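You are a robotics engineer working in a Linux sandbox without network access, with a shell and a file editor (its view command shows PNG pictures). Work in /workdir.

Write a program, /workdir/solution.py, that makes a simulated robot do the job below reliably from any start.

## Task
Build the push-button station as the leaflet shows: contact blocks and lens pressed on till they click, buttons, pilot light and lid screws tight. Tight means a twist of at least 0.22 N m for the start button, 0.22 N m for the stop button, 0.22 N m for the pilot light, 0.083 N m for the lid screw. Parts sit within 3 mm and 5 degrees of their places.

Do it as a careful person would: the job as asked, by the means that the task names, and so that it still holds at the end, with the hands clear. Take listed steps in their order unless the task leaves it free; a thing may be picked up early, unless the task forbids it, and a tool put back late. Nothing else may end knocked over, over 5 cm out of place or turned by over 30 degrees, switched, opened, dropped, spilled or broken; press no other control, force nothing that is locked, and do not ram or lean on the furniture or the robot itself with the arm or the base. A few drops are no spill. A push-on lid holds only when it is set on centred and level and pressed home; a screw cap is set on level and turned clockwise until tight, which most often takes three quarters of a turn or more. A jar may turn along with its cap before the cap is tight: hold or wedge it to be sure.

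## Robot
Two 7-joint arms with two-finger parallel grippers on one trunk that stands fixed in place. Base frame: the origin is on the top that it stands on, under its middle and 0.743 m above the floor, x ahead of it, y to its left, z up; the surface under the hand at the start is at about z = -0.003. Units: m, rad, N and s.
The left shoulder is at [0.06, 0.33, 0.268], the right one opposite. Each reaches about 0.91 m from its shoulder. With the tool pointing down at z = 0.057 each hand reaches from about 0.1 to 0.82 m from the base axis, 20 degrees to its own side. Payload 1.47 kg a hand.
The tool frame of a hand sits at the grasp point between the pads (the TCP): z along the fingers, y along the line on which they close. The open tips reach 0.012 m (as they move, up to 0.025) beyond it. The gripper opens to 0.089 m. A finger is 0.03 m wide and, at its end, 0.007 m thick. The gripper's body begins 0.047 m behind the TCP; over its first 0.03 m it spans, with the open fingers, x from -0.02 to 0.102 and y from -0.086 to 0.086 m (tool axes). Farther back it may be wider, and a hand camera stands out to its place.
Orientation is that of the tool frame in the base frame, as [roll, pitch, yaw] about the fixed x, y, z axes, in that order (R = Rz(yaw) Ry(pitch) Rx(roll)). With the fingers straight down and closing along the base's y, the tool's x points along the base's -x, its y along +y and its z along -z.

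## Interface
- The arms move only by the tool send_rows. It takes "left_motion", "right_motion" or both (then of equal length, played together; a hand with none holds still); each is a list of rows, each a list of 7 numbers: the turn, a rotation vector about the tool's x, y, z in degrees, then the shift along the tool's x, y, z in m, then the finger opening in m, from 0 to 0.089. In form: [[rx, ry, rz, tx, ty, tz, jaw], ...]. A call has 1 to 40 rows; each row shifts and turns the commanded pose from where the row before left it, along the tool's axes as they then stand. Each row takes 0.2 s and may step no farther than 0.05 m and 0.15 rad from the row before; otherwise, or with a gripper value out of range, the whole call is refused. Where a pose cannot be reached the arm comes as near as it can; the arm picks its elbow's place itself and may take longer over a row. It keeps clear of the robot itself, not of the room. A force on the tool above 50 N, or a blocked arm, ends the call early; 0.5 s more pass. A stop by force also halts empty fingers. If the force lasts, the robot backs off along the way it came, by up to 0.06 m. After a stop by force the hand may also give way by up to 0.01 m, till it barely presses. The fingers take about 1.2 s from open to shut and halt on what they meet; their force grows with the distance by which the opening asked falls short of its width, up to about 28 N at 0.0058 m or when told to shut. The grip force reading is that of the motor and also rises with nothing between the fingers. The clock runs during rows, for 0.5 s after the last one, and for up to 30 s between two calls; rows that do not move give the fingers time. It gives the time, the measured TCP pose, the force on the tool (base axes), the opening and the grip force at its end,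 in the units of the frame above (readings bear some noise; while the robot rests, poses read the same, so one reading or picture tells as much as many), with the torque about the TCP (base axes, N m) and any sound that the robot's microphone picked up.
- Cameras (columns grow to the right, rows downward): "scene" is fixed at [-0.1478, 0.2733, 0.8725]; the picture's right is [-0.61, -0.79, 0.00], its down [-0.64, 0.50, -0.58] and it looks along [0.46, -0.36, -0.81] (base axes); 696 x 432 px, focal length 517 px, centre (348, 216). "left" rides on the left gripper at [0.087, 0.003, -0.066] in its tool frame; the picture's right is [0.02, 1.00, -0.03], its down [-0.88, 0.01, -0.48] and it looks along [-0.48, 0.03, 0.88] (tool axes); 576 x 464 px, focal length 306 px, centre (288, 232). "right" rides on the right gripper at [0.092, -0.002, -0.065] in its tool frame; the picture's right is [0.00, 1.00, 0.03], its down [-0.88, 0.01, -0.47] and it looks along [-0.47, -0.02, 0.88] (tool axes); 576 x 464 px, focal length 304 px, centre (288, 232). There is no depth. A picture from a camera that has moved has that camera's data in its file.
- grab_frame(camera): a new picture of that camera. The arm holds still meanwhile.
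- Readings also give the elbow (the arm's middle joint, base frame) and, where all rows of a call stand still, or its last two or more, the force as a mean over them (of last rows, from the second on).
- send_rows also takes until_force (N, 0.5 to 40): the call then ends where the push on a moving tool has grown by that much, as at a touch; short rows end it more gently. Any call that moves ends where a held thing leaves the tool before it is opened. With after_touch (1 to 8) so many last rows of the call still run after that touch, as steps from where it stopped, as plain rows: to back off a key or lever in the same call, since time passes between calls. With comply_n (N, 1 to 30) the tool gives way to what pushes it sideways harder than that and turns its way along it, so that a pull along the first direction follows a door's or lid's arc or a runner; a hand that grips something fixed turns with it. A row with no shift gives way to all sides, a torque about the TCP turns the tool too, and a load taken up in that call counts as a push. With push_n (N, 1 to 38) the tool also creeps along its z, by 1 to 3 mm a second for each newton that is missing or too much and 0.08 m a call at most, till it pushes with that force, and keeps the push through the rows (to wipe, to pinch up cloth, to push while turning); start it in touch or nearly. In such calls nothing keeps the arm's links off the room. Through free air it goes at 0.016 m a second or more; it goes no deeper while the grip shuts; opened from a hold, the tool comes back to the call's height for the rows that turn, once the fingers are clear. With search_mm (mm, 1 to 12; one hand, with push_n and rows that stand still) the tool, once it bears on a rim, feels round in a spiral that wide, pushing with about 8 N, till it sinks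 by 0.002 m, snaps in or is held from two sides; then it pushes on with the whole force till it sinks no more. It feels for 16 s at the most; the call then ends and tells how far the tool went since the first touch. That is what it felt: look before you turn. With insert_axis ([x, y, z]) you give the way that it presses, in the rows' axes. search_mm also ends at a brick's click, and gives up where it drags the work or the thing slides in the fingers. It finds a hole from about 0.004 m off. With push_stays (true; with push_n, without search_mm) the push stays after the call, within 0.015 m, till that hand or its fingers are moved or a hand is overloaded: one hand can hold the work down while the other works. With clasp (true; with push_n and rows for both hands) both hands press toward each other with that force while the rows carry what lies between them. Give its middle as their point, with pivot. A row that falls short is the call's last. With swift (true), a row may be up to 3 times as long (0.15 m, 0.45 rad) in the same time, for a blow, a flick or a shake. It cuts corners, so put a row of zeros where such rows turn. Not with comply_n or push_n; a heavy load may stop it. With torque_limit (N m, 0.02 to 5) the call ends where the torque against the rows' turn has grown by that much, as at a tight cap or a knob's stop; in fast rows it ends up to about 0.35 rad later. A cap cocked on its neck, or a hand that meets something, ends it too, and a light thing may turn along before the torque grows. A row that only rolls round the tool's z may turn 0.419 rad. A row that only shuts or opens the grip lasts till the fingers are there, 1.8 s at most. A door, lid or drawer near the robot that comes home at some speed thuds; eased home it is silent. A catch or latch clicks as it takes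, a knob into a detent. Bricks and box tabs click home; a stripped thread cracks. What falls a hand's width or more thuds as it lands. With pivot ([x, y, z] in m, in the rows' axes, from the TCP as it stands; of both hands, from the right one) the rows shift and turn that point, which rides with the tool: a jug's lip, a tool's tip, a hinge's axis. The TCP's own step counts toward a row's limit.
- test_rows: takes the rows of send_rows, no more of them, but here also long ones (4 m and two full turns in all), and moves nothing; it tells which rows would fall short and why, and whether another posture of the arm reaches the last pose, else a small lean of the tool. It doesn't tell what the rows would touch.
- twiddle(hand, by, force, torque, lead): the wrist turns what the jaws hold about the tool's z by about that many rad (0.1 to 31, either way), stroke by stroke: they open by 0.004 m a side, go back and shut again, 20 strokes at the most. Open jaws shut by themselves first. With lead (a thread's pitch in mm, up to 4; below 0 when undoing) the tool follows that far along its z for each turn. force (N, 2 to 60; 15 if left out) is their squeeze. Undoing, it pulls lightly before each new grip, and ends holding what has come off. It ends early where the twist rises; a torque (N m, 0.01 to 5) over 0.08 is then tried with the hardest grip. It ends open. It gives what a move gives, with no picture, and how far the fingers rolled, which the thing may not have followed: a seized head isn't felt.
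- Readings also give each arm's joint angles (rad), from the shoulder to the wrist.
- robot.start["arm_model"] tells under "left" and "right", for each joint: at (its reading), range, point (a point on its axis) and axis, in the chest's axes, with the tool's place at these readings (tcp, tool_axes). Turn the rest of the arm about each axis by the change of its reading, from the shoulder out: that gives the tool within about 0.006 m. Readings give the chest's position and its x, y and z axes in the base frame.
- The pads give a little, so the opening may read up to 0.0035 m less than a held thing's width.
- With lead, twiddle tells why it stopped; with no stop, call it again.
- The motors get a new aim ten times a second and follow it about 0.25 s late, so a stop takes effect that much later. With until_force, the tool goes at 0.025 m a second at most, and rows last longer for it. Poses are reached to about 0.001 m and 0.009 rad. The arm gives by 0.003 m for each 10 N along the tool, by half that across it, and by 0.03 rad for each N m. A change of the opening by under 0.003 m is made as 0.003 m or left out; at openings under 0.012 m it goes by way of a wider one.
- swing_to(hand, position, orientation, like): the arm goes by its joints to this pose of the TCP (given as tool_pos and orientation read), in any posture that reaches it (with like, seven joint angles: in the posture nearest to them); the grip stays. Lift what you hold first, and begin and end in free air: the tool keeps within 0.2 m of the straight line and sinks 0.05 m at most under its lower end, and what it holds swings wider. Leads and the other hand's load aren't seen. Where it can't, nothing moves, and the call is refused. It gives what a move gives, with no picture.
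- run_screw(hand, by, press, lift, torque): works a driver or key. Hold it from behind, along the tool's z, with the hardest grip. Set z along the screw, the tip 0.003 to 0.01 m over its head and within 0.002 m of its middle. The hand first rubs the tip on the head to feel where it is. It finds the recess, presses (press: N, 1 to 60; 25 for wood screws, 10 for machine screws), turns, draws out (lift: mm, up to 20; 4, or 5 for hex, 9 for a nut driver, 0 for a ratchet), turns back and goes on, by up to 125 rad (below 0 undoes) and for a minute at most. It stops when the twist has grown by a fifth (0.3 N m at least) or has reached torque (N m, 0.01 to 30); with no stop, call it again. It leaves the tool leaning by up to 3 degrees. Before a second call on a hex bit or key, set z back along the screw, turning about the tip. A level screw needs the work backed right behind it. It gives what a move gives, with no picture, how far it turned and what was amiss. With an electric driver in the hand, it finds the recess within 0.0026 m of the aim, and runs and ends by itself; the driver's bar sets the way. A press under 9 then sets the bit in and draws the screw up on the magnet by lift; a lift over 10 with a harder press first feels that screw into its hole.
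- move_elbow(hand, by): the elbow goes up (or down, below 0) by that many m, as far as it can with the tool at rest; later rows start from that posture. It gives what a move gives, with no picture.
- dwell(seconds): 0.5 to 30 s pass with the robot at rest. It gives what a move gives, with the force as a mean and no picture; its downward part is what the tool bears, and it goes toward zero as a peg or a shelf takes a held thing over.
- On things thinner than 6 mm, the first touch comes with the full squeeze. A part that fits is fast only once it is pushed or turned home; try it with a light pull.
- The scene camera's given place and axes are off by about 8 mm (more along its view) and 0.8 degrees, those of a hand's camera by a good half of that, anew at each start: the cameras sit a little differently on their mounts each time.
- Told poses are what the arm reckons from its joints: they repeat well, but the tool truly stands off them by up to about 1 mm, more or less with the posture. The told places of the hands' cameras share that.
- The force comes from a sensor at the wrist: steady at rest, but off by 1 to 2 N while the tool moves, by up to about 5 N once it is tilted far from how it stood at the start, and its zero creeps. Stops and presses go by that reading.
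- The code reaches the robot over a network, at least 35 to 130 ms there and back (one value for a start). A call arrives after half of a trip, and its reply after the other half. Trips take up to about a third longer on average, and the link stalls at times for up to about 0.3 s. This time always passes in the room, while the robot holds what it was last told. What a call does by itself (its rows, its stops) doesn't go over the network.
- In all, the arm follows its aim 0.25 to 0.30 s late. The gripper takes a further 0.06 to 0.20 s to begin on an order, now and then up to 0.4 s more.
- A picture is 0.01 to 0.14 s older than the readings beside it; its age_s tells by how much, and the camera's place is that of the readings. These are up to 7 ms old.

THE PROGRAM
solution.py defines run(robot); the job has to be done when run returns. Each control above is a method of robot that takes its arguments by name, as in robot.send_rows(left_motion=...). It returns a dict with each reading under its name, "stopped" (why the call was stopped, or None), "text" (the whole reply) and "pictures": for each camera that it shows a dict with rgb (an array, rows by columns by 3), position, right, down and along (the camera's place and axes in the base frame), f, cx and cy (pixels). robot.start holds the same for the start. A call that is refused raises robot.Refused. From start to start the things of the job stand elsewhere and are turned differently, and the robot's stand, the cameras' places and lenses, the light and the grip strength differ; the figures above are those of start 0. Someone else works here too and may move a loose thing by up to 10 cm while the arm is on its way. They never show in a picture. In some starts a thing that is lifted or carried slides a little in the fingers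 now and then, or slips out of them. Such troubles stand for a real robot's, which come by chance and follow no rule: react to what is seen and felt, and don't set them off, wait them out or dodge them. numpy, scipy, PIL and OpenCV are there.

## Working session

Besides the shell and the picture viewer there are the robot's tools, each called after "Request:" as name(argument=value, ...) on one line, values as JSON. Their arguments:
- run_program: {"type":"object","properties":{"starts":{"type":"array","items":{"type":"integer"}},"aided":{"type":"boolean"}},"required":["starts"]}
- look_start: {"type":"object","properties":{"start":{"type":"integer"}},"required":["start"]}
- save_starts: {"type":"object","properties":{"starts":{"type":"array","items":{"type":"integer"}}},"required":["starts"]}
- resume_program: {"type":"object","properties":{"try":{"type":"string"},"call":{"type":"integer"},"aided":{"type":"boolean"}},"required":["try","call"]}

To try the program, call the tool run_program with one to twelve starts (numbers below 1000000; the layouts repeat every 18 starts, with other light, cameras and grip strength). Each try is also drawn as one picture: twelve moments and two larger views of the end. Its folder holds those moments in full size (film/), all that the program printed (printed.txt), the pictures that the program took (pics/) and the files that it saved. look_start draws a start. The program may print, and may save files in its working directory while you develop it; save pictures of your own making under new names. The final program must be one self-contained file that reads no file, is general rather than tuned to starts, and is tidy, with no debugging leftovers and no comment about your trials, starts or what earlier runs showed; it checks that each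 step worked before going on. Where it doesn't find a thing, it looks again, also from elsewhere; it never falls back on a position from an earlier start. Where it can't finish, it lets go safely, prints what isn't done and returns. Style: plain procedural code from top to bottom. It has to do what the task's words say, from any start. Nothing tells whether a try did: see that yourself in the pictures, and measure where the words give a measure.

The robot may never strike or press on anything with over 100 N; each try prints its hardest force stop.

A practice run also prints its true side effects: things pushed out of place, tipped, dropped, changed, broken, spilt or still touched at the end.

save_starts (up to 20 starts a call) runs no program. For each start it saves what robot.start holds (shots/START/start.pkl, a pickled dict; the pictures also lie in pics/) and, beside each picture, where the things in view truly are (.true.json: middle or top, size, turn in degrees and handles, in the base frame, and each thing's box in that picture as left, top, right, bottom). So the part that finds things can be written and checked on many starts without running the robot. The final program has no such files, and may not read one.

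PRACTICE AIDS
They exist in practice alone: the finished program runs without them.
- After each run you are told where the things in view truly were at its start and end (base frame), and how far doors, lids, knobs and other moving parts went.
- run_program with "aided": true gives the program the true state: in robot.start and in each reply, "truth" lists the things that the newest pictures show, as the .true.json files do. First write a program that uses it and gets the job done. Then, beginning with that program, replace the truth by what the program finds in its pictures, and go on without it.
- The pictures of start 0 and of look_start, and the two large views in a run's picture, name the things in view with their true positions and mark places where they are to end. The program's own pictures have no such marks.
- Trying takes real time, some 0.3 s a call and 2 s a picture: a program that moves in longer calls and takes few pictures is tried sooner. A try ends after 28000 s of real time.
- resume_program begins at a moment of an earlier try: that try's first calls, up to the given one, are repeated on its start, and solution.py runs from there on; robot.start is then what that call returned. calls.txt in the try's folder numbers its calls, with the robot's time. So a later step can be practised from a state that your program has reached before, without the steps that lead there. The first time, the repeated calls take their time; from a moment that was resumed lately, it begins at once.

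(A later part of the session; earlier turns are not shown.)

```bash
cd /workdir && cat dev/hooks_log.py dev/hooks_task.py dev/noblocks.py mk.sh sb.sh lg.sh lq.sh dry.sh; ls runs | tail -30
```

```text
import pickle, time
_LOG=globals().get('_LOG') or open('log.txt','w')
def log(*a): _LOG.write(' '.join(map(str,a))+'\n'); _LOG.flush()
_T0=time.time(); _command=command; _N=[0]
def command(control, **kw):
    t=time.time(); _N[0]+=1
    try: r=_command(control, **kw)
    except S['robot'].Refused as e:
        _N[0]-=1; log('-',control,'REFUSED',str(e)[:40],mm(kw.get('position',0)),np.round(kw.get('like',0),2).tolist()); raise
    except RuntimeError as e:
        r=S['last']; log(_N[0],control,'LOST',r['stopped'],r.get('heard'),[(mm(r[h+'_tool_pos']),r[h+'_width']) for h in HANDS]); raise
    h=kw.get('hand') or ('left' if 'left_motion' in kw else 'right')
    opt={k:(np.round(v,3).tolist() if not isinstance(v,str) else v) for k,v in kw.items() if 'motion' not in k and k not in('hand','like','orientation')}
    extra=[l for l in r['text'].split('\n') if not l.startswith(('clock','left_','right_','chest','left joints allow','right joints allow'))]
    extra=[l.replace('the force on the tool changed by as much as was asked','TOUCH').replace("; the commanded pose now lies on the row's line, as far along as the tool got",'') for l in extra]
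    log(_N[0],'%.1f/%.0f'%(r['clock'],time.time()-_T0),control,h[0],len(kw.get(h+'_motion',[])),opt,np.round(np.array(r[h+'_tool_pos'])*1000,1).tolist(),'F',r[h+'_force'],'T',r[h+'_wrist_torque'],'w',r[h+'_width'],'g',r[h+'_grasp_force'],'q',np.round(r[h+'_joint angles'],2).tolist(),*extra)
    return r
_snap=snap
def snap(hand):
    _N[0]+=1
    r = S["robot"].grab_frame(camera=hand); picture=r["pictures"][hand]
    if 'truth' in r: pickle.dump(r['truth'],open('t%04d.pkl'%_N[0],'wb')); _TR[:]=r['truth']
    args=(picture, hand, tool(hand), float(reading(hand, "width")))
    pickle.dump(args,open('v%04d.pkl'%_N[0],'wb')); log(_N[0],'snap',hand,'%.0f'%(time.time()-_T0))
    return make_view(*args)

import sys as _sys
class _P(pickle.Pickler):
    def persistent_id(self,o):
        if isinstance(o,dict):
            for k,v in S['shapes'].items():
                if v is o: return k
class _U(pickle.Unpickler):
    def persistent_load(self,k): return S['shapes'][k]
def checkpoint(name):
    import gzip
    d={k:v for k,v in S.items() if k not in ('robot','shapes','last')}
    d['N']=_N[0]; d['last']={k:v for k,v in S['last'].items() if k!='pictures'}
    with gzip.open('ck_%s.gz'%name,'wb',1) as f: _P(f).dump(d)
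    log('CHECKPOINT',_N[0])
def restore(robot,path):
    import gzip
    S['shapes']=S.get('shapes') or kit_shapes(); d=_U(gzip.open(path,'rb')).load(); _N[0]=d.pop('N'); S.pop('stand',None); S.update(d); S['robot']=robot; S['aim']={}
    if robot: S['last']={**S['last'],**robot.start}
def mm(v): return np.round(np.asarray(v)*1000,1).tolist()
def show_parts():
    log('scale',S['scale'],'table',S['table'],'wall',heading(S['wall'][0]),S['wall'][1],{h:mm(S['mount'][h]) for h in HANDS})
    for p in S['parts']: log(' ',p['kind'],None if p['t'] is None else (mm(middle(p)),round(heading(p['R'][:,1])-90),round(angle_between(p['R'][:,2],EZ)),round(p.get('mark',0),2)))
def note(*a): log('   #',*a)
_TR=[]
def truth(name): return [(t['centre'],t['yaw'],t['tilt']) for t in _TR if name in t['name']]

def _wrap(name,before=None,after=None):
    f=globals()[name]
    def g(*a,**k):
        st=before(*a,**k) if before else None; t=time.process_time()
        r=f(*a,**k)
        if after: after(r,st,time.process_time()-t,*a,**k)
        return r
    g.__name__=name; globals()[name]=g
def _deg(R): return np.degrees(rotvec(R)).round(1).tolist()
_print=print
def print(*a): _print('[%d]'%_N[0],*a); log('!!',*a)
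_wrap('convincing',after=lambda r,st,t,fit: r or note('UNCONVINCING',fit['kind'],round(fit['mark'],2)))
_wrap('refit',lambda p,v:dict(p),lambda r,st,t,p,v:note('refit',p['kind'],mm(p['t']-st['t']),_deg(p['R']@st['R'].T)[2],round(p['mark'],2)))
_wrap('fit_in_hand',lambda h,p,v:dict(p),lambda r,st,t,h,p,v:note('inhand',p['kind'],mm((middle(p)-middle(st))@tool(h)[1]),_deg(p['in hand'][1]@st['in hand'][1].T),round(judge(p,[v]),2)))
_wrap('next_carry',after=lambda r,st,t,p,*a:note('plancpu %.1f'%t))
_wrap('take',lambda p,pl,*a:note('take',p['kind'],round(pl[0],2),*([pl[1],mm(middle(p)),'grip',mm(pl[2]['p']),'w',mm(pl[2]['width']),'lean',round(angle_between(grip_pose(p,pl[2])[1][:,2],-EZ)),round(angle_between(grip_pose(pl[3],pl[2])[1][:,2],-EZ)),'to',pl[3].get('yaw',mm(pl[3]['t']))] if pl[1] else [])))
_wrap('over_seat',after=lambda r,st,t,p,b=None:note('over',p['kind'],r.round(1).tolist(),'seen' if b else ''))
def _sw(r,st,t,p,v): note('sits',p['kind'],bool(r),len(v),round(judge(refine(seat_pose(p,0 if p['kind']!='screw' else 4),v,(2*MM,2*MM,MM,.02,.02,.03),in_sight_of(p)),v,in_sight_of(p)),2))
_wrap('sits_well',after=_sw)
_wrap('inspect',after=lambda r,st,t,k,pl,*a:r and note('inspect',k,mm(pl),round(r['mark'],2),*([mm(middle(r)),r['R'][2].round(2).tolist()] if 't' in r else []),'cpu %.1f'%t))
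_wrap('brace',after=lambda r,st,t,j:note('brace',S['brace']['hand'],mm(S['brace']['p']),round(S['brace']['cost'],2),r,'cpu %.1f'%t))
_wrap('wring',after=lambda r,st,t,*a:note('wring',round(r,3)))
_wrap('survey',after=lambda *a:(show_parts(),pickle.dump(S['robot'].start,open('start.pkl','wb'))))
def _att(action,*a):
    if action.__name__!='calibrate': checkpoint(str(_N[0]))
    log('==',action.__name__,a[0]['kind'] if a and isinstance(a[0],dict) else '','cpu %.0f'%time.process_time())
_wrap('attempt',_att)

def _guard(f):
    def g(robot):
        try: f(robot)
        except Exception:
            import traceback; log(traceback.format_exc()); _print('CRASH')
    return g
run=_guard(run)
class _Abort(Exception): pass
_LIM={'set':6,'time':4500}; _SB=[0]
def _chk(*a):
    if time.time()-_T0>_LIM['time']: raise _Abort('time')
    if _SB[0]>=_LIM['set']: raise _Abort('setbacks')
def _cnt(r,*a): _SB[0]+=(not r)
_wrap('attempt',_chk,_cnt); _wrap('snap',lambda *a: time.time()-_T0>_LIM['time']+200 and _chk())
def _tb(r,st,t,h,p):
    note('TRUE',[(x['name'][:12],mm(x['centre']),x['yaw'],x['tilt']) for x in _TR if 'box base' in x['name'] or norm(np.array(x['centre'])-middle(p))<0.008])
_wrap('confirm_seat',after=_tb)
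_see=see_to
def see_to(action,parts,*a):
    if family(parts[0]['kind']) not in ('block','grommet'): _see(action,parts,*a)
_LIM.update(set=5,time=3600)
#!/bin/bash
cd /workdir; cat src/p[1-9]*.py dev/hooks_log.py dev/hooks_task.py "$@" > solution.py; python -m pyflakes solution.py 2>/dev/null | head; python -c "import ast;ast.parse(open('solution.py').read())"
#!/bin/bash
# sb.sh RUN [before] : context of each setback
for n in $(grep -n '^!!' /workdir/runs/$1/log.txt | cut -d: -f1 | sed -n "${3:-1,\$}p"); do echo "--- $1 line $n"; W=${W:-210} /workdir/lg.sh $1 $((n-${2:-8})) $n | sed -E 's/ T \[[^]]*\]//; s/ [0-9.]+\/[0-9]+ / /'; done
#!/bin/bash
# compact log view: lg.sh run [from] [to]
sed -n "${2:-1},${3:-\$}p" /workdir/runs/$1/log.txt | sed -E "s/send_rows/sr/; s/'until_force'/uf/; s/\{\} //; s/ q \[[^]]*\]//; s/np.float64//g; s/\{'position[^}]*\} //; s/, /,/g" | cut -c1-${W:-230}
#!/bin/bash
W=330 /workdir/lg.sh "$@" | sed -E 's/ T \[[^]]*\]//' | grep -v -E "swing_to [lr]|^[0-9]+ [0-9./]+ sr . [0-9]+ \[[^]]*\] F \[-?0\.[0-9],-?0\.[0-9],-?0\.[0-9]\] w [0-9.]+ g [0-9.]+$" | awk '/^   # [-0-9.]+ \[/{printf "%s",$0; next}{printf "\n%s",$0}'; echo
#!/bin/bash
cd /workdir; export OMP_NUM_THREADS=1 OPENBLAS_NUM_THREADS=1
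python dev/dry.py "$1" $3 > dev/a.out 2>&1 & python dev/dry.py "$2" $3 > dev/b.out 2>&1; wait; cat dev/a.out dev/b.out | grep -v '^ *$'| uniq | sed -E 's/ (block|grommet|plate|button)/_\1/g; s/green_block/Gb/g; s/red_block/Rb/g; s/white_block/Wb/g; s/blue_block/Bb/g; s/\.0,/,/g;s/\.0\]/]/g'| cut -c1-520
035_start10
035_start11
035_start12
035_start13
035_start14
035_start15
035_start16
035_start17
036_start14
037_start0
037_start13
037_start14
037_start8
038_start0
039_start0
039_start1
039_start13
039_start14
039_start8
040_start0
040_start1
040_start13
040_start14
040_start4
040_start8
041_start0
041_start11
041_start13
041_start14
041_start8
```

```bash
cd /workdir && cat src/p5*.py
```

```text
# ---------------------------------------------------------------- maps of the table

def cell_points(z=0.0):
    return np.dstack(np.meshgrid(np.arange(MAP_SIZE[0]), np.arange(MAP_SIZE[1]), [0])) * CELL + vec(*MAP_CORNER, z)


def on_map(view, image, z):
    """The image as it falls on the map's cells at this height."""
    camera = np.array([[view["f"], 0, view["mid"][0]], [0, view["f"], view["mid"][1]], [0, 0, 1]]) @ view["C"].T
    warp = camera @ np.c_[EX * CELL, EY * CELL, vec(*MAP_CORNER, z) - view["c"]]
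    ahead = warp[2, 0] * np.arange(MAP_SIZE[0]) + warp[2, 1] * np.arange(MAP_SIZE[1])[:, None] + warp[2, 2] > 0
    return cv2.warpPerspective(image, warp, MAP_SIZE, flags=cv2.INTER_NEAREST | cv2.WARP_INVERSE_MAP) * ahead


def cell_of(points):
    index = np.clip(np.round((points[..., :2] - MAP_CORNER) / CELL).astype(int), 0, np.array(MAP_SIZE) - 1)
    return index[..., 1], index[..., 0]


def disc(cells):
    return cv2.getStructuringElement(cv2.MORPH_ELLIPSE, (2 * cells + 1, 2 * cells + 1))


def plain_patches(view):
    """Labels the smooth patches whose tint is near the table's; the wall is one of them."""
    tone = cv2.GaussianBlur(tones(view), (0, 0), 2)
    slope = np.hypot(*(cv2.Sobel(tone[..., 2], cv2.CV_32F, k, 1 - k) for k in (0, 1))) / 8
    plain = (norm(tone[..., :2] - S["tint"][view["hand"]]) < 0.15) & (slope < 0.013) & (paint(view) > 0)
    return cv2.connectedComponents(cv2.erode(np.uint8(plain), disc(3)), connectivity=4, ltype=cv2.CV_16U)[1]


def find_wall(views):
    """Grows the known table top; the wall rises at that edge of it which has plain surface beyond."""
    points, top = cell_points(), S["home"]
    patches = [on_map(view, plain_patches(view), S["table"]) * (norm(points - view["c"]) < 1.0) for view in views]
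    bare = [on_map(view, paint(view), S["table"]) & bit("table") > 0 for view in views]
    plain = sum(labels > 0 for labels in patches)
    for _ in range(4):
        votes = 0
        for labels, mask in zip(patches, bare):
            known = np.bincount(labels[top & mask], minlength=labels.max() + 1) / (np.bincount(labels.ravel()) + 1)
            votes = votes + ((known > 0.04)[labels] & mask & (labels > 0))
        pieces = cv2.connectedComponents(cv2.erode(np.uint8(S["home"] | (votes > 0.5 * plain)), disc(1)))[1]
        top = pieces == np.median(pieces[S["home"]])
    S["top"] = top
    top, plain = (points[::3, ::3][mask[::3, ::3]] for mask in (top, plain > 0))
    best = -1
    for azimuth in range(-75, 76):
        normal = turn(EZ, azimuth)[:, 0]
        edge = np.percentile(top @ normal, 99.8)
        score = np.sum(top @ normal > edge - 0.05) * (50 + np.sum(np.abs(plain @ normal - edge - 0.1) < 0.08))
        if score > best:
            best, S["wall"] = score, (normal, edge + 0.012)


def carve(view):
    """Lowers the height map wherever the view looks through to the bare table."""
    bare = cv2.erode(np.uint8(paint(view) & bit("table") > 0), disc(1))
    for height in LAYERS:
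        clear = on_map(view, bare, S["table"] + height) > 0
        S["height"][clear] = np.minimum(S["height"][clear], height)
        if abs(height - 0.15) < MM:
            S["aloft"] &= ~clear


def colour_votes(views, colours, z):
    """Per cell, the share of the views that show these colours at this height; near views count more."""
    votes, seen = np.zeros((2,) + MAP_SIZE[::-1], np.float32)
    for view in views:
        x, y = (np.float32(MAP_CORNER[k] + CELL * np.arange(MAP_SIZE[k]) - view["c"][k]) for k in (0, 1))
        weight = np.maximum(x ** 2 + y[:, None] ** 2 + np.float32(view["c"][2] ** 2), 0.14) ** -2
        flat = on_map(view, paint(view), z)
        votes += weight * np.mean([flat & bit(colour) > 0 for colour in colours], 0, np.float32)
        seen += weight * (flat > 0)
    return votes / np.maximum(seen, 1e-6)


# ---------------------------------------------------------------- finding parts

def views_of(point, views, most):
    """The nearest views that have the point in sight."""
    showing = [view for view in views if unblocked(view, point + lattice([EX, EY], [0.01] * 2, 0.01)).all()]
    return sorted(showing, key=lambda view: norm(view["c"] - point))[:most]


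def main_colour(kind):
    marks = {"base": "black", "lid": "yellow", "box": "yellow", "lens": "amber", "screw": "metal", "start": "green",
             "stop": "red", "pilot": "white", "driver": "red"}
    return marks.get(kind.split()[0], kind.split()[0])


def likely_places(kind, way, views, allowed):
    """Where patches of the kind's colour and size show in the views."""
    body = resting(kind, way, np.zeros(3))
    shape = body["shape"]
    marked = (shape["colour"] == COLOURS.index(main_colour(kind))) & ((shape["normal"] @ way.T)[:, 2] > 0.5)
    top = to_world(body, shape["skin"][marked] if marked.any() else shape["skin"])
    colours = {"white": ("white", "bright", "bright")}.get(main_colour(kind), [main_colour(kind)])
    votes = colour_votes(views, colours, np.median(top[:, 2])) * allowed
    if kind == "screw":
        votes *= cv2.dilate(opened(S["height"] > 0, 4), disc(1)) == 0
    width = max(0.7 * np.sqrt(top[:, :2].var(0).sum()) / CELL, 1.5)
    soft = cv2.GaussianBlur(votes, (0, 0), width)
    halo = cv2.GaussianBlur(votes, (0, 0), 2.5 * width)
    peaks = (soft == cv2.dilate(soft, disc(int(width)))) & (soft > 0.1) & (halo < 0.75 * soft)
    return cell_points(middle(body)[2])[peaks][np.argsort(-(soft - 1.7 * halo)[peaks])]


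def handle_places(views):
    """Where the screwdriver's colours show one over the other, above a wooden stand."""
    votes = sum(colour_votes(views, [colour], S["table"] + z) for colour, z in (("wood", 0.035), ("black", 0.165), ("red", 0.2)))
    votes = cv2.GaussianBlur(votes, (0, 0), 3) * open_ground()
    peaks = (votes == cv2.dilate(votes, disc(25))) & (votes > 0.8)
    return cell_points()[peaks][np.argsort(-votes[peaks])]


def settled(body, views, others):
    """The best fit within some millimetres of the body's place on the table, with its mark."""
    shift = best_shift(body, views, lattice([EX, EY], [6 * MM] * 2, 0.6 * MM), 1.5, others)[0]
    fits = [refine({**body, "t": body["t"] + k * shift}, views, ON_TABLE, others, reaches=(6, 4, 3, 2, 2, 1)) for k in (0, 1)]
    return max(({**fit, "mark": judge(fit, views, others)} for fit in fits), key=lambda fit: fit["mark"])


def search(kind, way, place, views, span=None, others=()):
    """The best fit of a part that rests this way near the place, with its mark."""
    size = norm(np.ptp(S["shapes"][kind]["cloud"], axis=0))
    span = span or 0.006 + 0.15 * size
    shifts = lattice([EX, EY], [span] * 2, max(span / 9, 1.2 * MM))
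    trials = []
    for yaw in np.arange(0, 1 if is_round(kind) and abs(way[2, 2]) > 0.99 else 360, 4 if size > 0.1 else 12):
        body = resting(kind, turn(EZ, yaw) @ way, place)
        shift, score = best_shift(body, views, shifts, 2.0, others)
        trials.append((score, {**body, "t": body["t"] + shift}))
    scores = np.array([score for score, _ in trials])
    peaks = np.flatnonzero((scores >= np.roll(scores, 1)) & (scores >= np.roll(scores, -1)))
    fits = [refine(trials[k][1], views, ON_TABLE, others) for k in peaks[np.argsort(-scores[peaks])][:4]]
    fits = [settled(fit, views, others) if size > 0.1 else fit for fit in fits]
    return max(({**fit, "mark": judge(fit, views, others)} for fit in fits), key=lambda fit: fit["mark"])


def is_large(kind):
    return kind in ("base", "lid", "box")


def convincing(fit):
    return fit["mark"] > (0.2 if is_large(fit["kind"]) else 0.26)


def overlap(a, b):
    """The larger share of either body's outline points that lie within the other."""
    return max(inside(one["shape"], to_body(one, to_world(two, two["shape"]["cloud"][::5])), 1.5 * MM).mean()
               for one, two in ((a, b), (b, a)))


def rated(fit, views):
    """The fit with its merit, which is its mark less what other things right beside it make doubtful.
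    A plate that shows no lettering lies on its face."""
    if family(fit["kind"]) == "plate" and fit["R"][2, 2] > 0:
        strip = to_world(fit, (lattice([EX, EY], [11, 2.5], 0.7) + vec(0, -24, 4)) * MM)
        if np.mean([np.log(sample(view["soft"], project(view, strip)).mean(1) + 6).std() for view in views]) < 0.045:
            fit = {**fit, "t": to_world(fit, 4 * MM * EZ), "R": fit["R"] @ turn(EY, 180)}
    return {**fit, "merit": fit["mark"] * (0.2 + 0.8 * surround(fit, views, "table") ** 2)}


def sightings(kind, ways, views, allowed, most):
    """Fits of this kind at the likeliest places that no other part takes, the best first."""
    found, allowed = [], allowed & (cv2.dilate(footprints(placed()), disc(2)) == 0)
    for way in ways:
        for place in likely_places(kind, way, views, allowed)[:most]:
            near = views_of(place, views, 3)
            if near:
                found.append(rated(search(kind, way, place, near), near))
    distinct = []
    for fit in sorted(found, key=lambda fit: -fit["merit"]):
        if all(overlap(fit, other) < 0.4 for other in distinct + placed()):
            distinct.append(fit)
    return distinct


def filled(mask):
    """The cells within the outline of the mask."""
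    cells = np.zeros(MAP_SIZE[::-1], np.uint8)
    return cv2.fillConvexPoly(cells, cv2.convexHull(cv2.findNonZero(np.uint8(mask))), 1) if mask.any() else cells


def table_top():
    return filled(S["top"]) > 0


def open_ground():
    """The table top within reach, but for the robot's feet and the leaflet."""
    points, covered = cell_points()[..., :2], (S["height"] > 0) & table_top()
    leaflet = opened(covered & (points @ S["wall"][0][:2] > S["wall"][1] - 0.3), 35)
    leaflet = cv2.dilate(cv2.dilate(leaflet, disc(17)) & opened(covered, 12), disc(7))
    return (cv2.erode(filled(S["top"]), disc(8)) > leaflet) & (from_columns(points) > 0.065) & (from_columns(points) < 0.88)


def find_parts(views):
    """Takes the parts that the views leave no doubt about; the colourful ones come first."""
    allowed = open_ground()
    kinds = {part["kind"] for part in S["parts"] if part["t"] is None} - {"driver"}
    for kind in sorted(kinds, key=lambda kind: (main_colour(kind) not in HUES, is_round(kind), kind)):
        wanted = [part for part in S["parts"] if part["kind"] == kind and part["t"] is None]
        for part, fit in zip(wanted, sightings(kind, resting_ways(kind)[:1], views, allowed, 16 if kind == "screw" else 8)):
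            if fit["merit"] > max(0.26, 0.85 * fit["mark"] * (family(kind) == "plate")):
                part.update(fit)


def footprints(parts):
    mask = np.zeros(MAP_SIZE[::-1], np.uint8)
    for part in parts:
        cells = np.int32(cell_of(to_world(part, part["shape"]["cloud"]))[::-1]).T.copy()
        cv2.fillConvexPoly(mask, cv2.convexHull(cells), 1)
    return mask


def opened(mask, cells):
    return cv2.morphologyEx(np.uint8(mask), cv2.MORPH_OPEN, disc(cells))


def map_fixtures():
    """Points on all that stands on the table but the parts: stands, the screwdriver, the leaflet and the robot."""
    parts, points = footprints(part for part in placed() if part is not S["driver"]), cell_points()
    standing, from_wall = (S["height"] > 0.006) & table_top(), S["wall"][1] - points @ S["wall"][0]
    cores = opened(standing & (cv2.dilate(parts, disc(4)) == 0), 3)
    height = S["height"] * standing * cv2.dilate(cores, disc(4)) * (cv2.dilate(parts, disc(1)) == 0)
    S["height"][(height == 0) & (cv2.dilate(parts, disc(8)) > 0)] = 0
    handle = cv2.dilate(opened(S["aloft"] & (height > 0.03), 3), disc(2)) > 0
    low = (cv2.dilate(np.uint8(handle), disc(22)) == 0) & S["wooden"]
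    height[low] = np.minimum(height[low], 0.025)
    height[handle] = np.maximum(height[handle], 0.23)
    if "stand" in S:
        around = norm((points - S["stand"]["t"])[..., :2]) < 0.07
        height[around] = np.minimum(height[around], 0.075)
    leaflet = opened((height > 0) & (from_wall > 0) & (from_wall < 0.3), 35)
    if leaflet.any():
        foot = np.percentile(from_wall[leaflet > 0], 99.5) + 0.006
        face = (cv2.dilate(leaflet, disc(18)) > 0) & (from_wall < foot)
        height[face] = np.minimum(S["height"] * (height > 0), 2.4 * (foot - from_wall))[face]
    for hand in HANDS:
        out = (points - shoulder(hand))[..., :2]
        height[np.abs(out).max(-1) < 0.08] = 0.003 * (height > 0)[np.abs(out).max(-1) < 0.08]
        height[norm(out) < 0.066] = 0.02
        height[norm(out) < 0.056] = LAYERS[-1]
    height[norm(points) < 0.056] = LAYERS[-1]
    clouds = []
    for low, high in zip(LAYERS, LAYERS[1:]):
        above = np.uint8(height > low + MM)
        outer = (above > cv2.erode(above, disc(2))) | (above > 0) & (height < high + MM)
        gap = 2 if low < 0.06 else 4
        clouds.append(points[::gap, ::gap][outer[::gap, ::gap]] + EZ * (S["table"] + high - 2 * MM))
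    S["fixtures"], S["taken"] = np.vstack(clouds), (height > 0) | ~table_top()


# ---------------------------------------------------------------- looking around

def snap(hand):
    """A picture from the hand. It hangs free for that, so its force reading is the sensor's zero."""
    picture = S["robot"].grab_frame(camera=hand)["pictures"][hand]
    S["unloaded"][hand] = reading(hand, "force")
    return make_view(picture, hand, tool(hand), float(reading(hand, "width")))


def camera_pose(hand, target, distance, R):
    """The tool pose with these axes whose camera has the target in its middle."""
    place, along = S["camera"][hand]
    return target - R @ (place + distance * along), R


def learn_tint(hand, views):
    """The table's tint in this hand's camera, from the ground between the shoulders and the hands."""
    points = cell_points(S["table"])[S["home"]][::20]
    seen = np.vstack([sample(tones(view), project(view, points[unblocked(view, points)]))[:, :2] for view in views])
    tint = np.median(seen, 0)
    for radius in (0.15, 0.08, 0.06):
        tint = np.median(seen[norm(seen - tint) < max(radius, np.percentile(norm(seen - tint), 10))], 0)
    S["tint"][hand] = tint


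def begin(robot):
    S.update(robot=robot, last=robot.start, scale=1.0, table=-0.005, working="left", camera={}, aim={},
             tint={}, level={}, jaw={hand: OPEN for hand in HANDS}, mount={hand: np.zeros(6) for hand in HANDS},
             wall=(EX, 0.55), shapes=kit_shapes(), height=np.full(MAP_SIZE[::-1], LAYERS[-1], np.float32),
             aloft=np.ones(MAP_SIZE[::-1], bool), brace=None, heard="", avoid=[], shaken=False,
             unloaded={hand: np.zeros(3) for hand in HANDS})
    S["in a row"], S["steps"] = 0, [[{"kind": kind, "seat": vec(*seat)} for kind, *seat in step] for step in STEPS]
    S["base"], S["driver"] = {"kind": "base"}, {"kind": "driver"}
    S["parts"] = [S["base"], *sum(S["steps"], []), S["driver"]]
    for part in S["parts"]:
        part.update(shape=S["shapes"][part["kind"]], t=None)
    load_arms(robot.start)
    corners, S["resting"] = [], {hand: spine(hand, reading(hand, "joint angles")) for hand in HANDS}
    for hand in HANDS:
        picture, (p, R) = robot.start["pictures"][hand], tool(hand)
        S["camera"][hand] = ((picture["position"] - p) @ R, picture["along"] @ R)
        corners += [shoulder(hand) * [1, 0.6, 0] + 0.04 * EX, 0.75 * p]
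    S["ahead"] = (tool("left")[0] + tool("right")[0]) / 2
    home = cv2.convexHull(np.int32(cell_of(np.array(corners))[::-1]).T.copy())
    S["home"] = cv2.fillConvexPoly(np.zeros(MAP_SIZE[::-1], np.uint8), home, 1) > 0
    S["fixtures"] = lattice([EX, EY], [0.6, 0.8], 0.03) + vec(0.5, 0, 0.25)


def look_around(hand):
    """Pictures all round from near the hand's start; they also show how its camera sits."""
    p, R = tool(hand)
    out = (p - shoulder(hand)) * [1, 1, 0]
    move(hand, vec(*p[:2], max(p[2], 0.36)))
    place, views = vec(*(shoulder(hand) + unit(out) * min(norm(out), 0.36))[:2], 0.36), []
    side = np.sign(np.cross(out, R[:, 0])[2])
    for roll, jaw in ((135, OPEN), (45, 0.05), (-45, 0.015), (-135, OPEN)):
        S["jaw"][hand] = jaw
        move(hand, place, pointing_down(heading(out) + side * roll))
        views.append(snap(hand))
    rough_mount(hand, views)
    for view in views:
        set_mount(view, S["mount"][hand])
    learn_tint(hand, views)
    return views


def view_from(hand, target, distance, leans, azimuths=range(0, 360, 30)):
    """A picture with the target in its middle, from the easiest of these poses; None if there is none."""
    choices = [(azimuth, lean) for azimuth in azimuths for lean in leans]
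    poses = [camera_pose(hand, target, distance, pointing_down(*choice)) for choice in choices]
    q, cost = postures(hand, poses)
    cost += [0.04 * abs(lean - leans[0]) + 0.2 * norm(rotvec(R.T @ tool(hand)[1])) for (_, lean), (_, R) in zip(choices, poses)]
    cloud = obstacles(coarse=True)
    for k in np.argsort(cost)[:np.isfinite(cost).sum()]:
        points = spine(hand, q[k])
        if min(path_clearance(hand, *zip(poses[k]), cloud), arm_clearance(points, cloud), self_clearance(hand, points) - 0.02) > 0.02:
            work_with(hand)
            return snap(hand) if fly(hand, *poses[k]) else None
    return None


def close_ups(hand, target, distance, leans=(0, 14, -10, 28), count=3):
    """Pictures of the target from all round."""
    sector = 360 // count
    views = [view_from(hand, target, distance, leans, range(first, first + sector - 30, 20)) for first in range(0, 360, sector)]
    return [view for view in views if view]


def nearest_hand(point):
    return min(HANDS, key=lambda hand: norm(point - shoulder(hand)))


def sweep(offset):
    """Pictures straight down on the table, in rows along the wall."""
    normal, distance = S["wall"]
    along = np.cross(EZ, normal)
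    centre = S["ahead"] @ along
    spots = [normal * (distance - back - offset) + along * (centre + side + offset) + 0.41 * EZ
             for side in (0.42, 0.21, 0, -0.21, -0.42) for back in (0.26, 0.5)]
    views, top = [], table_top()
    for hand in sorted(HANDS, key=lambda hand: hand != S["working"]):
        for spot in spots:
            if nearest_hand(spot) == hand and top[cell_of(spot)]:
                views.append(view_from(hand, spot, 0, (28, 14, 0)))
    return [view for view in views if view]


def calibrate(views):
    """Finds the lid and the base, and from them the kit's scale, the table's height and the cameras' seats."""
    base, (lid,) = S["base"], S["steps"][2]
    base["t"] = lid["t"] = None
    fits = []
    for S["scale"] in (0.95, 1.0, 1.05):
        fits += [(fit["mark"], S["scale"], fit) for fit in sightings("lid", [np.eye(3)], views, open_ground(), 2)]
    need(fits, "the lid was not found")
    _, S["scale"], fit = max(fits, key=lambda entry: entry[0])
    lid.update(fit)
    fine_mount(nearest_hand(lid["t"]), views, [lid], (6, 4, 3, 2, 2, 1))
    S["table"] = lid["t"][2]
    fits = sightings("base", [np.eye(3)], views, open_ground(), 3)
    need(fits, "the base was not found")
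    base.update(fits[0])
    map_fixtures()
    scales = []
    for hand in sorted(HANDS, key=lambda hand: hand != nearest_hand(lid["t"])):
        near = min((lid, base), key=lambda part: norm(part["t"] - shoulder(hand)) + 0.25 * (part is base))
        close = close_ups(hand, middle(near), 0.2) or close_ups(hand, middle(near), 0.33, (28, -14, 42))
        need(close, "there is no view of the station")
        views += close
        for _ in range(2):
            fit = search(near["kind"], np.eye(3), middle(near), close)
            if fit["mark"] > judge(near, close):
                near.update(fit)
            fine_mount(hand, views, [base, lid])
        need(judge(near, close) > 0.25, f"the {near['kind']} was not found")
        S["table"] = S["level"][hand] = near["t"][2]
        scales += [S["scale"]] * len(close) * (2 if near is lid else 1)
    S["scale"] = np.mean(scales)
    base["t"][2] = lid["t"][2] = S["table"]


def propped(fit, views, others):
    """Fits near this one in which the part lies on or against something."""
    tips = [np.eye(3)] + [turn(turn(EZ, k) @ np.cross(EZ, fit["R"][:, 1] + 0.01 * EX), 14) for k in range(0, 360, 90)]
    found, centre = [], middle(fit)
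    for tip in tips[:1 if is_round(fit["kind"]) else 5]:
        body = {**fit, "R": tip @ fit["R"], "t": centre + tip @ (fit["t"] - centre) + 5 * MM * EZ}
        body = refine(body, views, LOOSE, others, reaches=(12, 10, 8, 6, 4, 3, 2, 2))
        tilted = angle_between(body["R"][2], fit["R"][2]) > 3.5 and (fit["kind"] == "driver" or not is_round(fit["kind"]))
        if to_world(body, body["shape"]["cloud"])[:, 2].min() - S["table"] > (-2.5 if tilted else 2.5) * MM:
            found.append({**body, "mark": judge(body, views, others) - 0.1})
    return found


def inspect(kind, place):
    """The best fit, in close-ups, of a part of this kind near the place; None if there is no view of it."""
    hand, distance = nearest_hand(place), 0.24 if is_large(kind) or kind == "driver" else 0.17
    views = close_ups(hand, place, distance) or close_ups(hand, place, distance + 0.1, (14, 28, -14, 42))
    others = [part for part in placed() if norm(middle(part) - place) < 0.12]
    near, fits = norm((cell_points() - place)[..., :2]) < 0.03, []
    for k, way in enumerate(resting_ways(kind)[:1 if family(kind) == "plate" else 3] if views else []):
        fit = search(kind, way, [*likely_places(kind, way, views, near), place][0], views, others=others)
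        fits += [{**fit, "mark": fit["mark"] - 0.02 * k} for fit in [fit] + propped(fit, views, others)]
    return rated(max(fits, key=lambda fit: fit["mark"]), views) if fits else None


def pick_out(part, views, allowed):
    """Checks the likeliest sightings of the part from near by and takes the best, if it convinces."""
    kind, fits = part["kind"], []
    for sighting in sightings(kind, resting_ways(kind), views, allowed, 12 if kind == "screw" else 5)[:3]:
        if sighting["merit"] > 0.06 and all(fit["merit"] < 0.3 and fit["mark"] < 0.5 for fit in fits):
            fit = inspect(kind, middle(sighting))
            if fit and fit["mark"] > 0.3 and all(overlap(fit, other) < 0.4 for other in placed()):
                fits.append(fit)
    if fits:
        part.update(max(fits, key=lambda fit: fit["mark"] + fit["merit"]))
        map_fixtures()


def look_near(part, hint):
    """Looks for a part on the table round the place where it was last seen."""
    place = vec(*hint[:2], S["table"])
    near = norm(cell_points(S["table"]) - place) < 0.25
    pick_out(part, close_ups(nearest_hand(place), place, 0.3, (14, 28, 0, -14)), open_ground() & near)


def look_on_station(part):
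    """Looks for a part that has come to lie in the base or on the lid."""
    base, kind, fits = S["base"], part["kind"], []
    views, over = close_ups(nearest_hand(base["t"]), middle(base), 0.2), cv2.dilate(footprints([base]), disc(8)) > 0
    others = [base] + [other for other in placed() if other.get("seated")]
    for level in np.array((4, 11, 24, 37) if base["kind"] == "base" else (59, 62)) * MM * S["scale"]:
        lowered = [{**view, "c": view["c"] - level * EZ} for view in views]
        for way in resting_ways(kind)[:1 if family(kind) == "plate" else 3]:
            for place in likely_places(kind, way, lowered, over)[:3]:
                fit = search(kind, way, place, lowered, others=[{**other, "t": other["t"] - level * EZ} for other in others])
                fits.append({**fit, "t": fit["t"] + level * EZ})
    for fit in sorted(fits, key=lambda fit: -fit["mark"])[:4]:
        fits += [{**tipped, "mark": tipped["mark"] + 0.07} for tipped in propped(fit, views, others)]
    fits = [fit for fit in fits if fit["mark"] > 0.36 and all(overlap(fit, other) < 0.3 for other in others[1:])]
    if fits:
        part.update(rated(max(fits, key=lambda fit: fit["mark"]), views))


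def look_for(part):
    """Finds a part whose place is not known."""
    for offset in (0.04, -0.06):
        if part["t"] is None:
            pick_out(part, sweep(offset), open_ground())
        if part["t"] is None and part is not S["base"]:
            look_on_station(part)
    need(part["t"] is not None, f"the {part['kind']} was not found")


def survey():
    """Finds the wall, the fixtures and the parts."""
    views = look_around("left") + look_around("right")
    find_wall(views)
    park("right")
    for offset in (0, 0.08, -0.08):
        views += sweep(offset)
        find_wall(views)
        for view in views:
            carve(view)
        S["wooden"] = cv2.dilate(opened(colour_votes(views, ["wood"], S["table"] + 0.01) > 0.6, 3), disc(10)) > 0
        if attempt(calibrate, views):
            break
    need(len(S["level"]) == 2, "the base and the lid were not found")
    find_parts(views)
    map_fixtures()
    for part in reversed(S["parts"][:-1]):
        if part["t"] is None:
            pick_out(part, views, open_ground())
    S["handles"] = handle_places(views)
```

```bash
cd /workdir && grep -n "run_screw" runs/041_start*/log.txt | sed -E 's/ T \[[^]]*\]//; s/np.float64//g' | cut -c1-520 | head -50; grep -n run_screw runs/03[123]*/log.txt | cut -c1-600
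```

```text
runs/041_start11/log.txt:730:545 986.7/1553 run_screw r 0 {'by': 40, 'press': 18, 'lift': 4, 'torque': 0.06} [220.5, -10.5, 233.5] F [0.2, -0.3, 1.2] w 0.0312 g 28.3 q [1.01, -0.39, 0.09, 2.41, 0.03, 1.12, -0.09] stops so far: 1, the hardest at 50 N turned: 0.07 stopped: the twist has grown
runs/041_start11/log.txt:752:563 1072.5/1722 run_screw r 0 {'by': 40, 'press': 18, 'lift': 4, 'torque': 0.06} [180.7, -213.2, 231.7] F [0.1, 0.3, 0.6] w 0.0312 g 28.2 q [0.77, -1.29, -0.03, 2.88, 0.0, 1.5, -0.26] stops so far: 1, the hardest at 50 N turned: 0.0 stopped: the bit has found no recess
runs/041_start11/log.txt:771:578 1107.2/1786 run_screw r 0 {'by': 40, 'press': 18, 'lift': 4, 'torque': 0.06} [178.1, -210.3, 215.6] F [0.2, 0.4, -0.7] w 0.0315 g 28.4 q [0.58, -1.32, 0.17, 2.92, 0.15, 1.48, 0.38] stops so far: 1, the hardest at 50 N turned: 0.0 stopped: the bit has slid off the head
runs/041_start13/log.txt:703:530 984.9/1451 run_screw r 0 {'by': 40, 'press': 18, 'lift': 4, 'torque': 0.06} [290.4, 106.3, 228.1] F [0.5, -0.4, -0.3] w 0.0304 g 27.2 q [0.86, 0.09, 0.25, 1.94, -0.04, 1.12, 2.35] turned: 1.239 stopped: the bit has found no recess
runs/041_start13/log.txt:714:538 1026.2/1512 run_screw r 0 {'by': 40, 'press': 18, 'lift': 4, 'torque': 0.06} [279.9, 102.6, 227.7] F [0.3, -0.7, 0.0] w 0.0304 g 27.7 q [0.91, 0.06, 0.2, 1.96, -0.02, 1.13, 2.41] turned: 0.367 stopped: the bit has found no recess
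runs/041_start13/log.txt:723:544 1097.1/1628 run_screw r 0 {'by': 40, 'press': 18, 'lift': 4, 'torque': 0.06} [277.1, 93.8, 226.0] F [0.5, -0.6, 0.0] w 0.0304 g 27.9 q [0.74, 0.03, 0.36, 2.02, -0.02, 1.1, 0.48] turned: 0.0 stopped: the bit has found no recess
runs/041_start13/log.txt:785:590 1213.2/1770 run_screw r 0 {'by': 40, 'press': 18, 'lift': 4, 'torque': 0.06} [267.9, 93.5, 216.8] F [0.3, -0.9, 0.0] w 0.0304 g 27.8 q [0.78, 0.01, 0.34, 2.07, -0.0, 1.05, -0.84] turned: 6.685 stopped: the bit has slid off the head
runs/041_start13/log.txt:802:603 1241.8/1809 run_screw r 0 {'by': 40, 'press': 18, 'lift': 4, 'torque': 0.06} [261.1, 94.2, 215.5] F [0.5, -1.1, -0.1] w 0.0304 g 27.3 q [0.79, 0.0, 0.36, 2.08, -0.04, 1.05, 0.74] turned: 0.0 stopped: the bit has slid off the head
runs/041_start13/log.txt:821:618 1324.5/1898 run_screw r 0 {'by': 40, 'press': 18, 'lift': 4, 'torque': 0.06} [263.9, 92.6, 163.4] F [0.3, -1.1, 1.3] w 0.0304 g 28.5 q [0.72, 0.06, 0.42, 2.17, -0.06, 0.89, 0.08] turned: 0.0 stopped: the bit has found no recess
runs/041_start14/log.txt:802:607 1120.8/1696 run_screw r 0 {'by': 40, 'press': 18, 'lift': 4, 'torque': 0.06} [283.3, -12.6, 230.7] F [-1.3, -1.3, -1.1] w 0.0294 g 27.7 q [0.16, -0.36, 0.73, 2.3, 0.25, 1.14, 3.03] turned: 4.381
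runs/041_start14/log.txt:812:615 1194.1/1802 run_screw r 0 {'by': 40, 'press': 18, 'lift': 4, 'torque': 0.06} [281.7, -17.4, 228.6] F [-1.2, -1.4, -0.8] w 0.0294 g 28.1 q [0.73, -0.31, 0.21, 2.36, 0.07, 1.07, 0.21] turned: 0.0 stopped: the bit has found no recess
runs/041_start14/log.txt:821:621 1252.0/1908 run_screw r 0 {'by': 40, 'press': 18, 'lift': 4, 'torque': 0.06} [273.9, -22.2, 226.8] F [-1.5, -1.7, -0.2] w 0.0294 g 27.6 q [0.07, -0.41, 0.8, 2.31, 0.3, 1.19, 3.03] turned: 9.495
runs/041_start14/log.txt:831:629 1314.5/2022 run_screw r 0 {'by': 40, 'press': 18, 'lift': 4, 'torque': 0.06} [273.9, -33.0, 224.0] F [-1.7, -1.1, 0.4] w 0.0294 g 27.8 q [0.24, -0.43, 0.67, 2.38, 0.2, 1.12, 1.91] turned: 9.529 stopped: the bit has left its recess
runs/041_start14/log.txt:842:637 1386.7/2157 run_screw r 0 {'by': 40, 'press': 18, 'lift': 4, 'torque': 0.06} [271.1, -35.8, 219.7] F [-1.9, -1.1, -0.3] w 0.0294 g 27.9 q [1.09, -0.3, -0.15, 2.36, -0.0, 1.15, -2.63] turned: 0.0 stopped: the bit has found no recess
runs/041_start14/log.txt:861:652 1453.0/2284 run_screw r 0 {'by': 40, 'press': 18, 'lift': 4, 'torque': 0.06} [271.6, -32.9, 216.4] F [-1.8, -1.3, 0.5] w 0.0294 g 28.3 q [0.91, -0.38, 0.01, 2.46, 0.08, 1.02, -1.09] turned: 3.787 stopped: the twist has grown
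runs/041_start8/log.txt:1051:810 1460.8/2141 run_screw r 0 {'by': 40, 'press': 18, 'lift': 4, 'torque': 0.06} [276.4, 206.7, 240.9] F [0.2, -0.1, -0.6] w 0.0319 g 27.7 q [1.37, 0.36, -0.2, 1.55, 0.04, 1.23, 2.46] turned: 3.526 stopped: the bit has found no recess
runs/041_start8/log.txt:1062:818 1537.2/2259 run_screw r 0 {'by': 40, 'press': 18, 'lift': 4, 'torque': 0.06} [270.6, 198.0, 243.6] F [0.4, 0.1, -0.7] w 0.0319 g 27.8 q [1.21, 0.33, -0.01, 1.56, -0.02, 1.25, 2.6] turned: 8.098
runs/032_start0/log.txt:7:257 425.5/183 run_screw r 0 {'by': 40, 'press': 10, 'lift': 4, 'torque': 0.11} [339.6, -196.5, 223.2] F [0.0, 0.5, -1.0] T [-0.07, -0.01, 0.0] w 0.0284 g 27.9 q [-0.2, -0.6, 0.5, 2.5, 0.3, 1.2, 3.0] turned: 5.253
runs/032_start0/log.txt:12:259 464.4/271 run_screw r 0 {'by': 40, 'press': 10, 'lift': 4, 'torque': 0.11} [342.9, -197.1, 216.3] F [0.2, 0.8, 0.3] T [-0.11, 0.04, -0.01] w 0.0284 g 28.3 q [-0.1, -0.6, 0.5, 2.6, 0.3, 1.2, 2.2] turned: 13.107 stopped: the twist has grown
```

```bash
cd /workdir && cut -c1-330 runs/032_start0/log.txt | head -30; tail -22 runs/032_start0/calls.txt | cut -c1-200; echo; cut -c1-260 runs/033_start0/log.txt | head -20; ls runs/032_start0 runs/032_start0/pics
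```

```text
254 snap right 38
   # [0.4, 0.8, 158.9] 0.7252120259728073
   # station [0.3, 0.1, 0.2] [-0.   -0.   -0.12] 0.6910595206931794
255 351.7/41 send_rows r 2 {'until_force': 4} [343.2, -195.6, 225.7] F [-0.1, 0.3, -0.9] T [-0.04, -0.01, 0.0] w 0.0288 g 27.6 q [0.4, -0.5, 0.0, 2.5, 0.0, 1.1, 0.4]
256 snap right 42
   # [0.5, 1.2, 159.0] 0.73029353106545
257 425.5/183 run_screw r 0 {'by': 40, 'press': 10, 'lift': 4, 'torque': 0.11} [339.6, -196.5, 223.2] F [0.0, 0.5, -1.0] T [-0.07, -0.01, 0.0] w 0.0284 g 27.9 q [-0.2, -0.6, 0.5, 2.5, 0.3, 1.2, 3.0] turned: 5.253
   # [92.5, 12.4, 68.5]
258 snap right 184
   # [-0.9, 0.8, 159.7] 0.626370449704697
   # station [0.0, 0.1, -0.1] [-0.01  0.    0.07] 0.6745192309178507
259 464.4/271 run_screw r 0 {'by': 40, 'press': 10, 'lift': 4, 'torque': 0.11} [342.9, -197.1, 216.3] F [0.2, 0.8, 0.3] T [-0.11, 0.04, -0.01] w 0.0284 g 28.3 q [-0.1, -0.6, 0.5, 2.6, 0.3, 1.2, 2.2] turned: 13.107 stopped: the twist has grown
   # [93.8, 17.8, 60.6]
260 snap right 271
   # [-2.8, 0.8, 159.5] 0.6518544386970084
   # station [-0.6, -0.4, 0.0] [-0.    0.    0.03] 0.6467836343760027
261 465.5/273 send_rows r 2 {} [342.8, -196.7, 246.3] F [0.3, 0.6, -1.1] T [-0.1, 0.05, 0.0] w 0.0284 g 28.5 q [-0.1, -0.6, 0.5, 2.5, 0.3, 1.2, 2.2]
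262 snap right 274
   # [-3.5, 1.1, 159.3] 0.6556321609248658
   # station [-0.3, -0.2, -0.0] [-0.    0.   -0.09] 0.6398628522483579
263 snap left 274
264 469.8/283 swing_to r 0 {'position': [0.408, -0.557, 0.25]} [407.5, -557.8, 249.7] F [0.3, 0.9, -1.0] T [-0.14, 0.05, 0.0] w 0.0284 g 28.2 q [-0.6, -0.2, -0.0, 2.2, -0.0, 1.2, -0.7]
265 snap right 283
   # [-2.8, 0.2, 158.2] 0.6495114132722892
266 470.7/285 send_rows r 1 {} [410.5, -557.0, 238.3] F [-0.1, 0.7, -0.9] T [-0.1, 0.0, 0.01] w 0.0284 g 28.0 q [-0.5, -0.2, -0.0, 2.2, -0.0, 1.1, -0.7]
267 474.8/293 send_rows r 16 {'until_force': 5} [408.6, -556.1, 162.0] F [-0.4, 0.9, 0.3] T [-0.09, 0.14, 0.01] w 0.0284 g 27.3 q [-0.5, -0.1, -0.0, 2.3, -0.0, 0.9, -0.7] stopped in row 16 (right hand): TOUCH
268 snap right 294
269 476.5/296 send_rows r 1 {} [408.6, -556.2, 161.9] F [0.3, 0.7, 0.1] T [-0.12, 0.05, 0.01] w 0.0372 g 0.2 q [-0.5, -0.1, -0.0, 2.3, -0.0, 0.9, -0.7]
270 478.1/299 send_rows r 5 {} [408.3, -556.6, 242.2] F [0.6, 0.4, -0.5] T [-0.06, 0.09, 0.01] w 0.0372 g 0.0 q [-0.5, -0.2, -0.0, 2.2, -0.0, 1.2, -0.7]
271 snap right 299
256 351.7 s grab_frame
257 425.5 s run_screw
258 425.6 s grab_frame
259 464.4 s run_screw
260 464.4 s grab_frame
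261 465.5 s send_rows
262 465.6 s grab_frame
263 465.7 s grab_frame
264 469.8 s swing_to
265 469.8 s grab_frame
266 470.7 s send_rows
267 474.8 s send_rows
268 474.9 s grab_frame
269 476.5 s send_rows
270 478.1 s send_rows
271 478.1 s grab_frame
272 479.3 s send_rows
273 480.7 s send_rows
274 481.6 s send_rows
275 483.6 s swing_to
276 485.0 s send_rows
277 485.0 s grab_frame

   # {'stopped': 'the twist has grown', 'text': 'clock: 464.4\nleft_tool_pos: [0.3508, -0.0116, 0.0467]\nleft_orientation: [-3.14, 0.434, 1.431]\nleft_force: [0.3, 0.0, 0.6]\nleft_wrist_torque: [0.12, 0.05, -0.06]\nleft_width: 0.0568\nleft_grasp_force: 27.5\nl
254 466.0/203 send_rows r 4 {} [342.9, -197.0, 216.6] F [-0.1, 0.7, 0.1] T [-0.11, -0.01, -0.01] w 0.0284 g 28.6 q [-0.1, -0.6, 0.5, 2.6, 0.3, 1.2, 2.2]
255 467.5/206 send_rows r 5 {'push_n': 14} [344.5, -196.1, 216.3] F [-2.7, 0.0, 13.6] T [-0.25, 0.45, 0.01] w 0.0284 g 27.9 q [-0.1, -0.6, 0.5, 2.5, 0.3, 1.2, 2.2]
256 468.9/208 send_rows r 4 {} [345.2, -196.5, 216.3] F [-2.0, 0.5, 13.2] T [-0.16, 0.42, 0.03] w 0.0284 g 27.6 q [-0.1, -0.6, 0.5, 2.5, 0.3, 1.2, 2.2]
   # 3 -116.0
257 470.3/211 send_rows r 4 {} [345.0, -196.7, 216.3] F [-2.3, 0.3, 13.5] T [-0.17, 0.41, 0.05] w 0.0284 g 28.0 q [-0.1, -0.6, 0.5, 2.5, 0.3, 1.2, 2.2]
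   # 6 -118.9
258 471.7/213 send_rows r 4 {} [344.1, -196.6, 216.0] F [-2.0, 0.5, 12.9] T [-0.11, 0.38, 0.14] w 0.0284 g 27.1 q [-0.1, -0.6, 0.5, 2.6, 0.3, 1.2, 2.3]
   # 9 -122.0
259 473.0/215 send_rows r 4 {} [343.8, -196.0, 216.1] F [-2.4, 0.7, 13.1] T [-0.1, 0.4, 0.18] w 0.0284 g 28.0 q [-0.2, -0.6, 0.5, 2.6, 0.3, 1.2, 2.3]
   # 12 -124.9
260 474.4/218 send_rows r 4 {} [344.1, -196.6, 216.2] F [-1.9, 1.2, 12.7] T [-0.11, 0.37, 0.18] w 0.0284 g 27.7 q [-0.2, -0.6, 0.5, 2.6, 0.3, 1.2, 2.4]
   # 15 -127.6
261 475.8/220 send_rows r 4 {} [344.1, -196.2, 216.2] F [-1.6, 0.9, 12.5] T [-0.12, 0.34, 0.19] w 0.0284 g 27.6 q [-0.2, -0.6, 0.6, 2.5, 0.3, 1.2, 2.4]
   # 18 -130.8
262 477.1/223 send_rows r 4 {} [343.5, -195.6, 216.2] F [-1.8, 1.3, 13.1] T [-0.14, 0.39, 0.23] w 0.0284 g 28.3 q [-0.2, -0.6, 0.6, 2.6, 0.3, 1.2, 2.5]
   # 21 -133.6
263 478.5/226 send_rows r 4 {} [344.1, -196.4, 216.2] F [-1.7, 0.6, 12.7] T [0.0, 0.36, 0.24] w 0.0284 g 27.9 q [-0.2, -0.6, 0.6, 2.6, 0.3, 1.2, 2.5]
   # 24 -136.6
264 479.9/228 send_rows r 4 {} [343.9, -196.0, 216.2] F [-1.8, 1.0, 13.0] T [-0.03, 0.34, 0.24] w 0.0284 g 27.7 q [-0.2, -0.6, 0.6, 2.6, 0.3, 1.2, 2.6]
runs/032_start0:
calls.txt
film
film.png
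log.txt
pics
printed.txt
solution.py
v0254.pkl
v0256.pkl
v0258.pkl
v0260.pkl
v0262.pkl
v0263.pkl
v0265.pkl
v0268.pkl
v0271.pkl
v0277.pkl

runs/032_start0/pics:
295_right.json
295_right.png
296_right.json
296_right.png
298_right.json
298_right.png
301_right.json
301_right.png
304_right.json
304_right.png
306_right.json
306_right.png
307_left.json
307_left.png
309_right.json
309_right.png
312_right.json
312_right.png
315_right.json
315_right.png
321_right.json
321_right.png
```

```bash
cd /workdir && grep -n -m1 "stops so far" runs/041_start11/log.txt | cut -c1-400; n=$(grep -n -m1 "stops so far" runs/041_start11/log.txt | cut -d: -f1); W=300 ./lg.sh 041_start11 $((n-14)) $((n+6))
```

```text
477:345 640.2/959 send_rows r 1 {} [194.2, -46.6, 88.5] F [0.3, 0.2, 0.2] T [-0.02, 0.02, 0.02] w 0.04 g 0.1 q [1.03, -0.28, 0.1, 2.78, 0.05, 0.63, 1.11] stops so far: 1, the hardest at 50 N stopped in row 1 (left hand): the force on the tool passed its limit at 50 N (the readings are from after the stop); the commanded pose is now the measured one
332 625.5/909 sr r 1 [194.6,-47.1,88.5] F [0.3,0.2,0.5] T [-0.03,0.01,0.02] w 0.0393 g 0.0
333 626.9/914 sr r 4 [194.5,-46.8,88.6] F [0.2,0.1,0.4] T [-0.03,0.0,0.02] w 0.0393 g 0.1
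334 628.1/918 sr r 1 [194.6,-46.8,88.6] F [1.0,0.0,0.3] T [0.03,0.0,-0.01] w 0.0325 g 28.1
335 629.0/921 sr r 1 [194.7,-46.5,88.6] F [-1.1,-2.7,7.8] T [-0.09,0.04,0.0] w 0.0325 g 28.2
336 630.0/925 sr r 8 {'torque_limit': 0.08} [194.9,-46.7,88.6] F [0.6,-1.8,3.3] T [-0.05,-0.11,-0.22] w 0.0325 g 27.9 stopped in row 3 (right hand): the torque grew by the amount asked; the commanded pose is now the measured one
337 630.8/928 sr r 1 [194.3,-46.8,88.6] F [2.2,1.8,0.4] T [0.03,0.04,-0.1] w 0.0325 g 27.5
338 632.0/932 sr r 1 [194.3,-46.8,88.5] F [0.6,0.7,0.4] T [-0.06,0.02,0.02] w 0.04 g 0.1
339 632.9/935 sr r 1 [194.4,-47.0,88.4] F [0.3,0.2,0.4] T [-0.03,0.01,0.02] w 0.04 g 0.2
340 634.1/938 sr r 1 [194.3,-46.9,88.5] F [-0.6,0.8,1.7] T [-0.14,0.11,0.05] w 0.0325 g 27.9
341 635.5/943 sr r 4 [193.9,-46.7,88.5] F [-1.1,1.5,0.2] T [0.02,0.12,0.32] w 0.0325 g 28.0
342 637.0/948 sr r 4 [194.0,-46.9,88.5] F [0.1,1.9,0.3] T [0.01,-0.02,0.23] w 0.0325 g 28.2
343 638.4/953 sr r 4 [193.8,-47.1,88.5] F [-0.8,2.6,0.4] T [0.12,0.08,0.62] w 0.0325 g 27.8
   # wring 0.59
344 639.2/956 sr r 1 [194.3,-46.7,88.6] F [1.3,2.5,0.4] T [0.07,-0.05,-0.13] w 0.0325 g 27.5
345 640.2/959 sr r 1 [194.2,-46.6,88.5] F [0.3,0.2,0.2] T [-0.02,0.02,0.02] w 0.04 g 0.1 stops so far: 1,the hardest at 50 N stopped in row 1 (left hand): the force on the tool passed its limit at 50 N (the readings are from after the stop); the commanded pose is now the measured one
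346 641.4/961 sr r 3 [194.5,-46.8,148.9] F [0.3,0.3,-0.1] T [-0.06,0.02,0.01] w 0.04 g 0.1 stops so far: 1,the hardest at 50 N
CHECKPOINT 346
== tighten_button pilot button cpu 84
347 644.4/968 swing_to r 0 [447.5,-377.0,249.4] F [0.2,0.2,0.4] T [-0.02,0.0,0.01] w 0.04 g 0.2 stops so far: 1,the hardest at 50 N
348 647.4/974 swing_to r 0 [137.8,-763.3,348.0] F [0.4,-0.2,0.9] T [0.02,0.03,0.02] w 0.04 g 0.0 stops so far: 1,the hardest at 50 N
349 648.7/975 sr l 1 [201.5,3.8,61.4] F [-1.6,0.5,3.5] T [0.44,-0.19,0.14] w 0.0795 g 0.1 stops so far: 1,the hardest at 50 N
```

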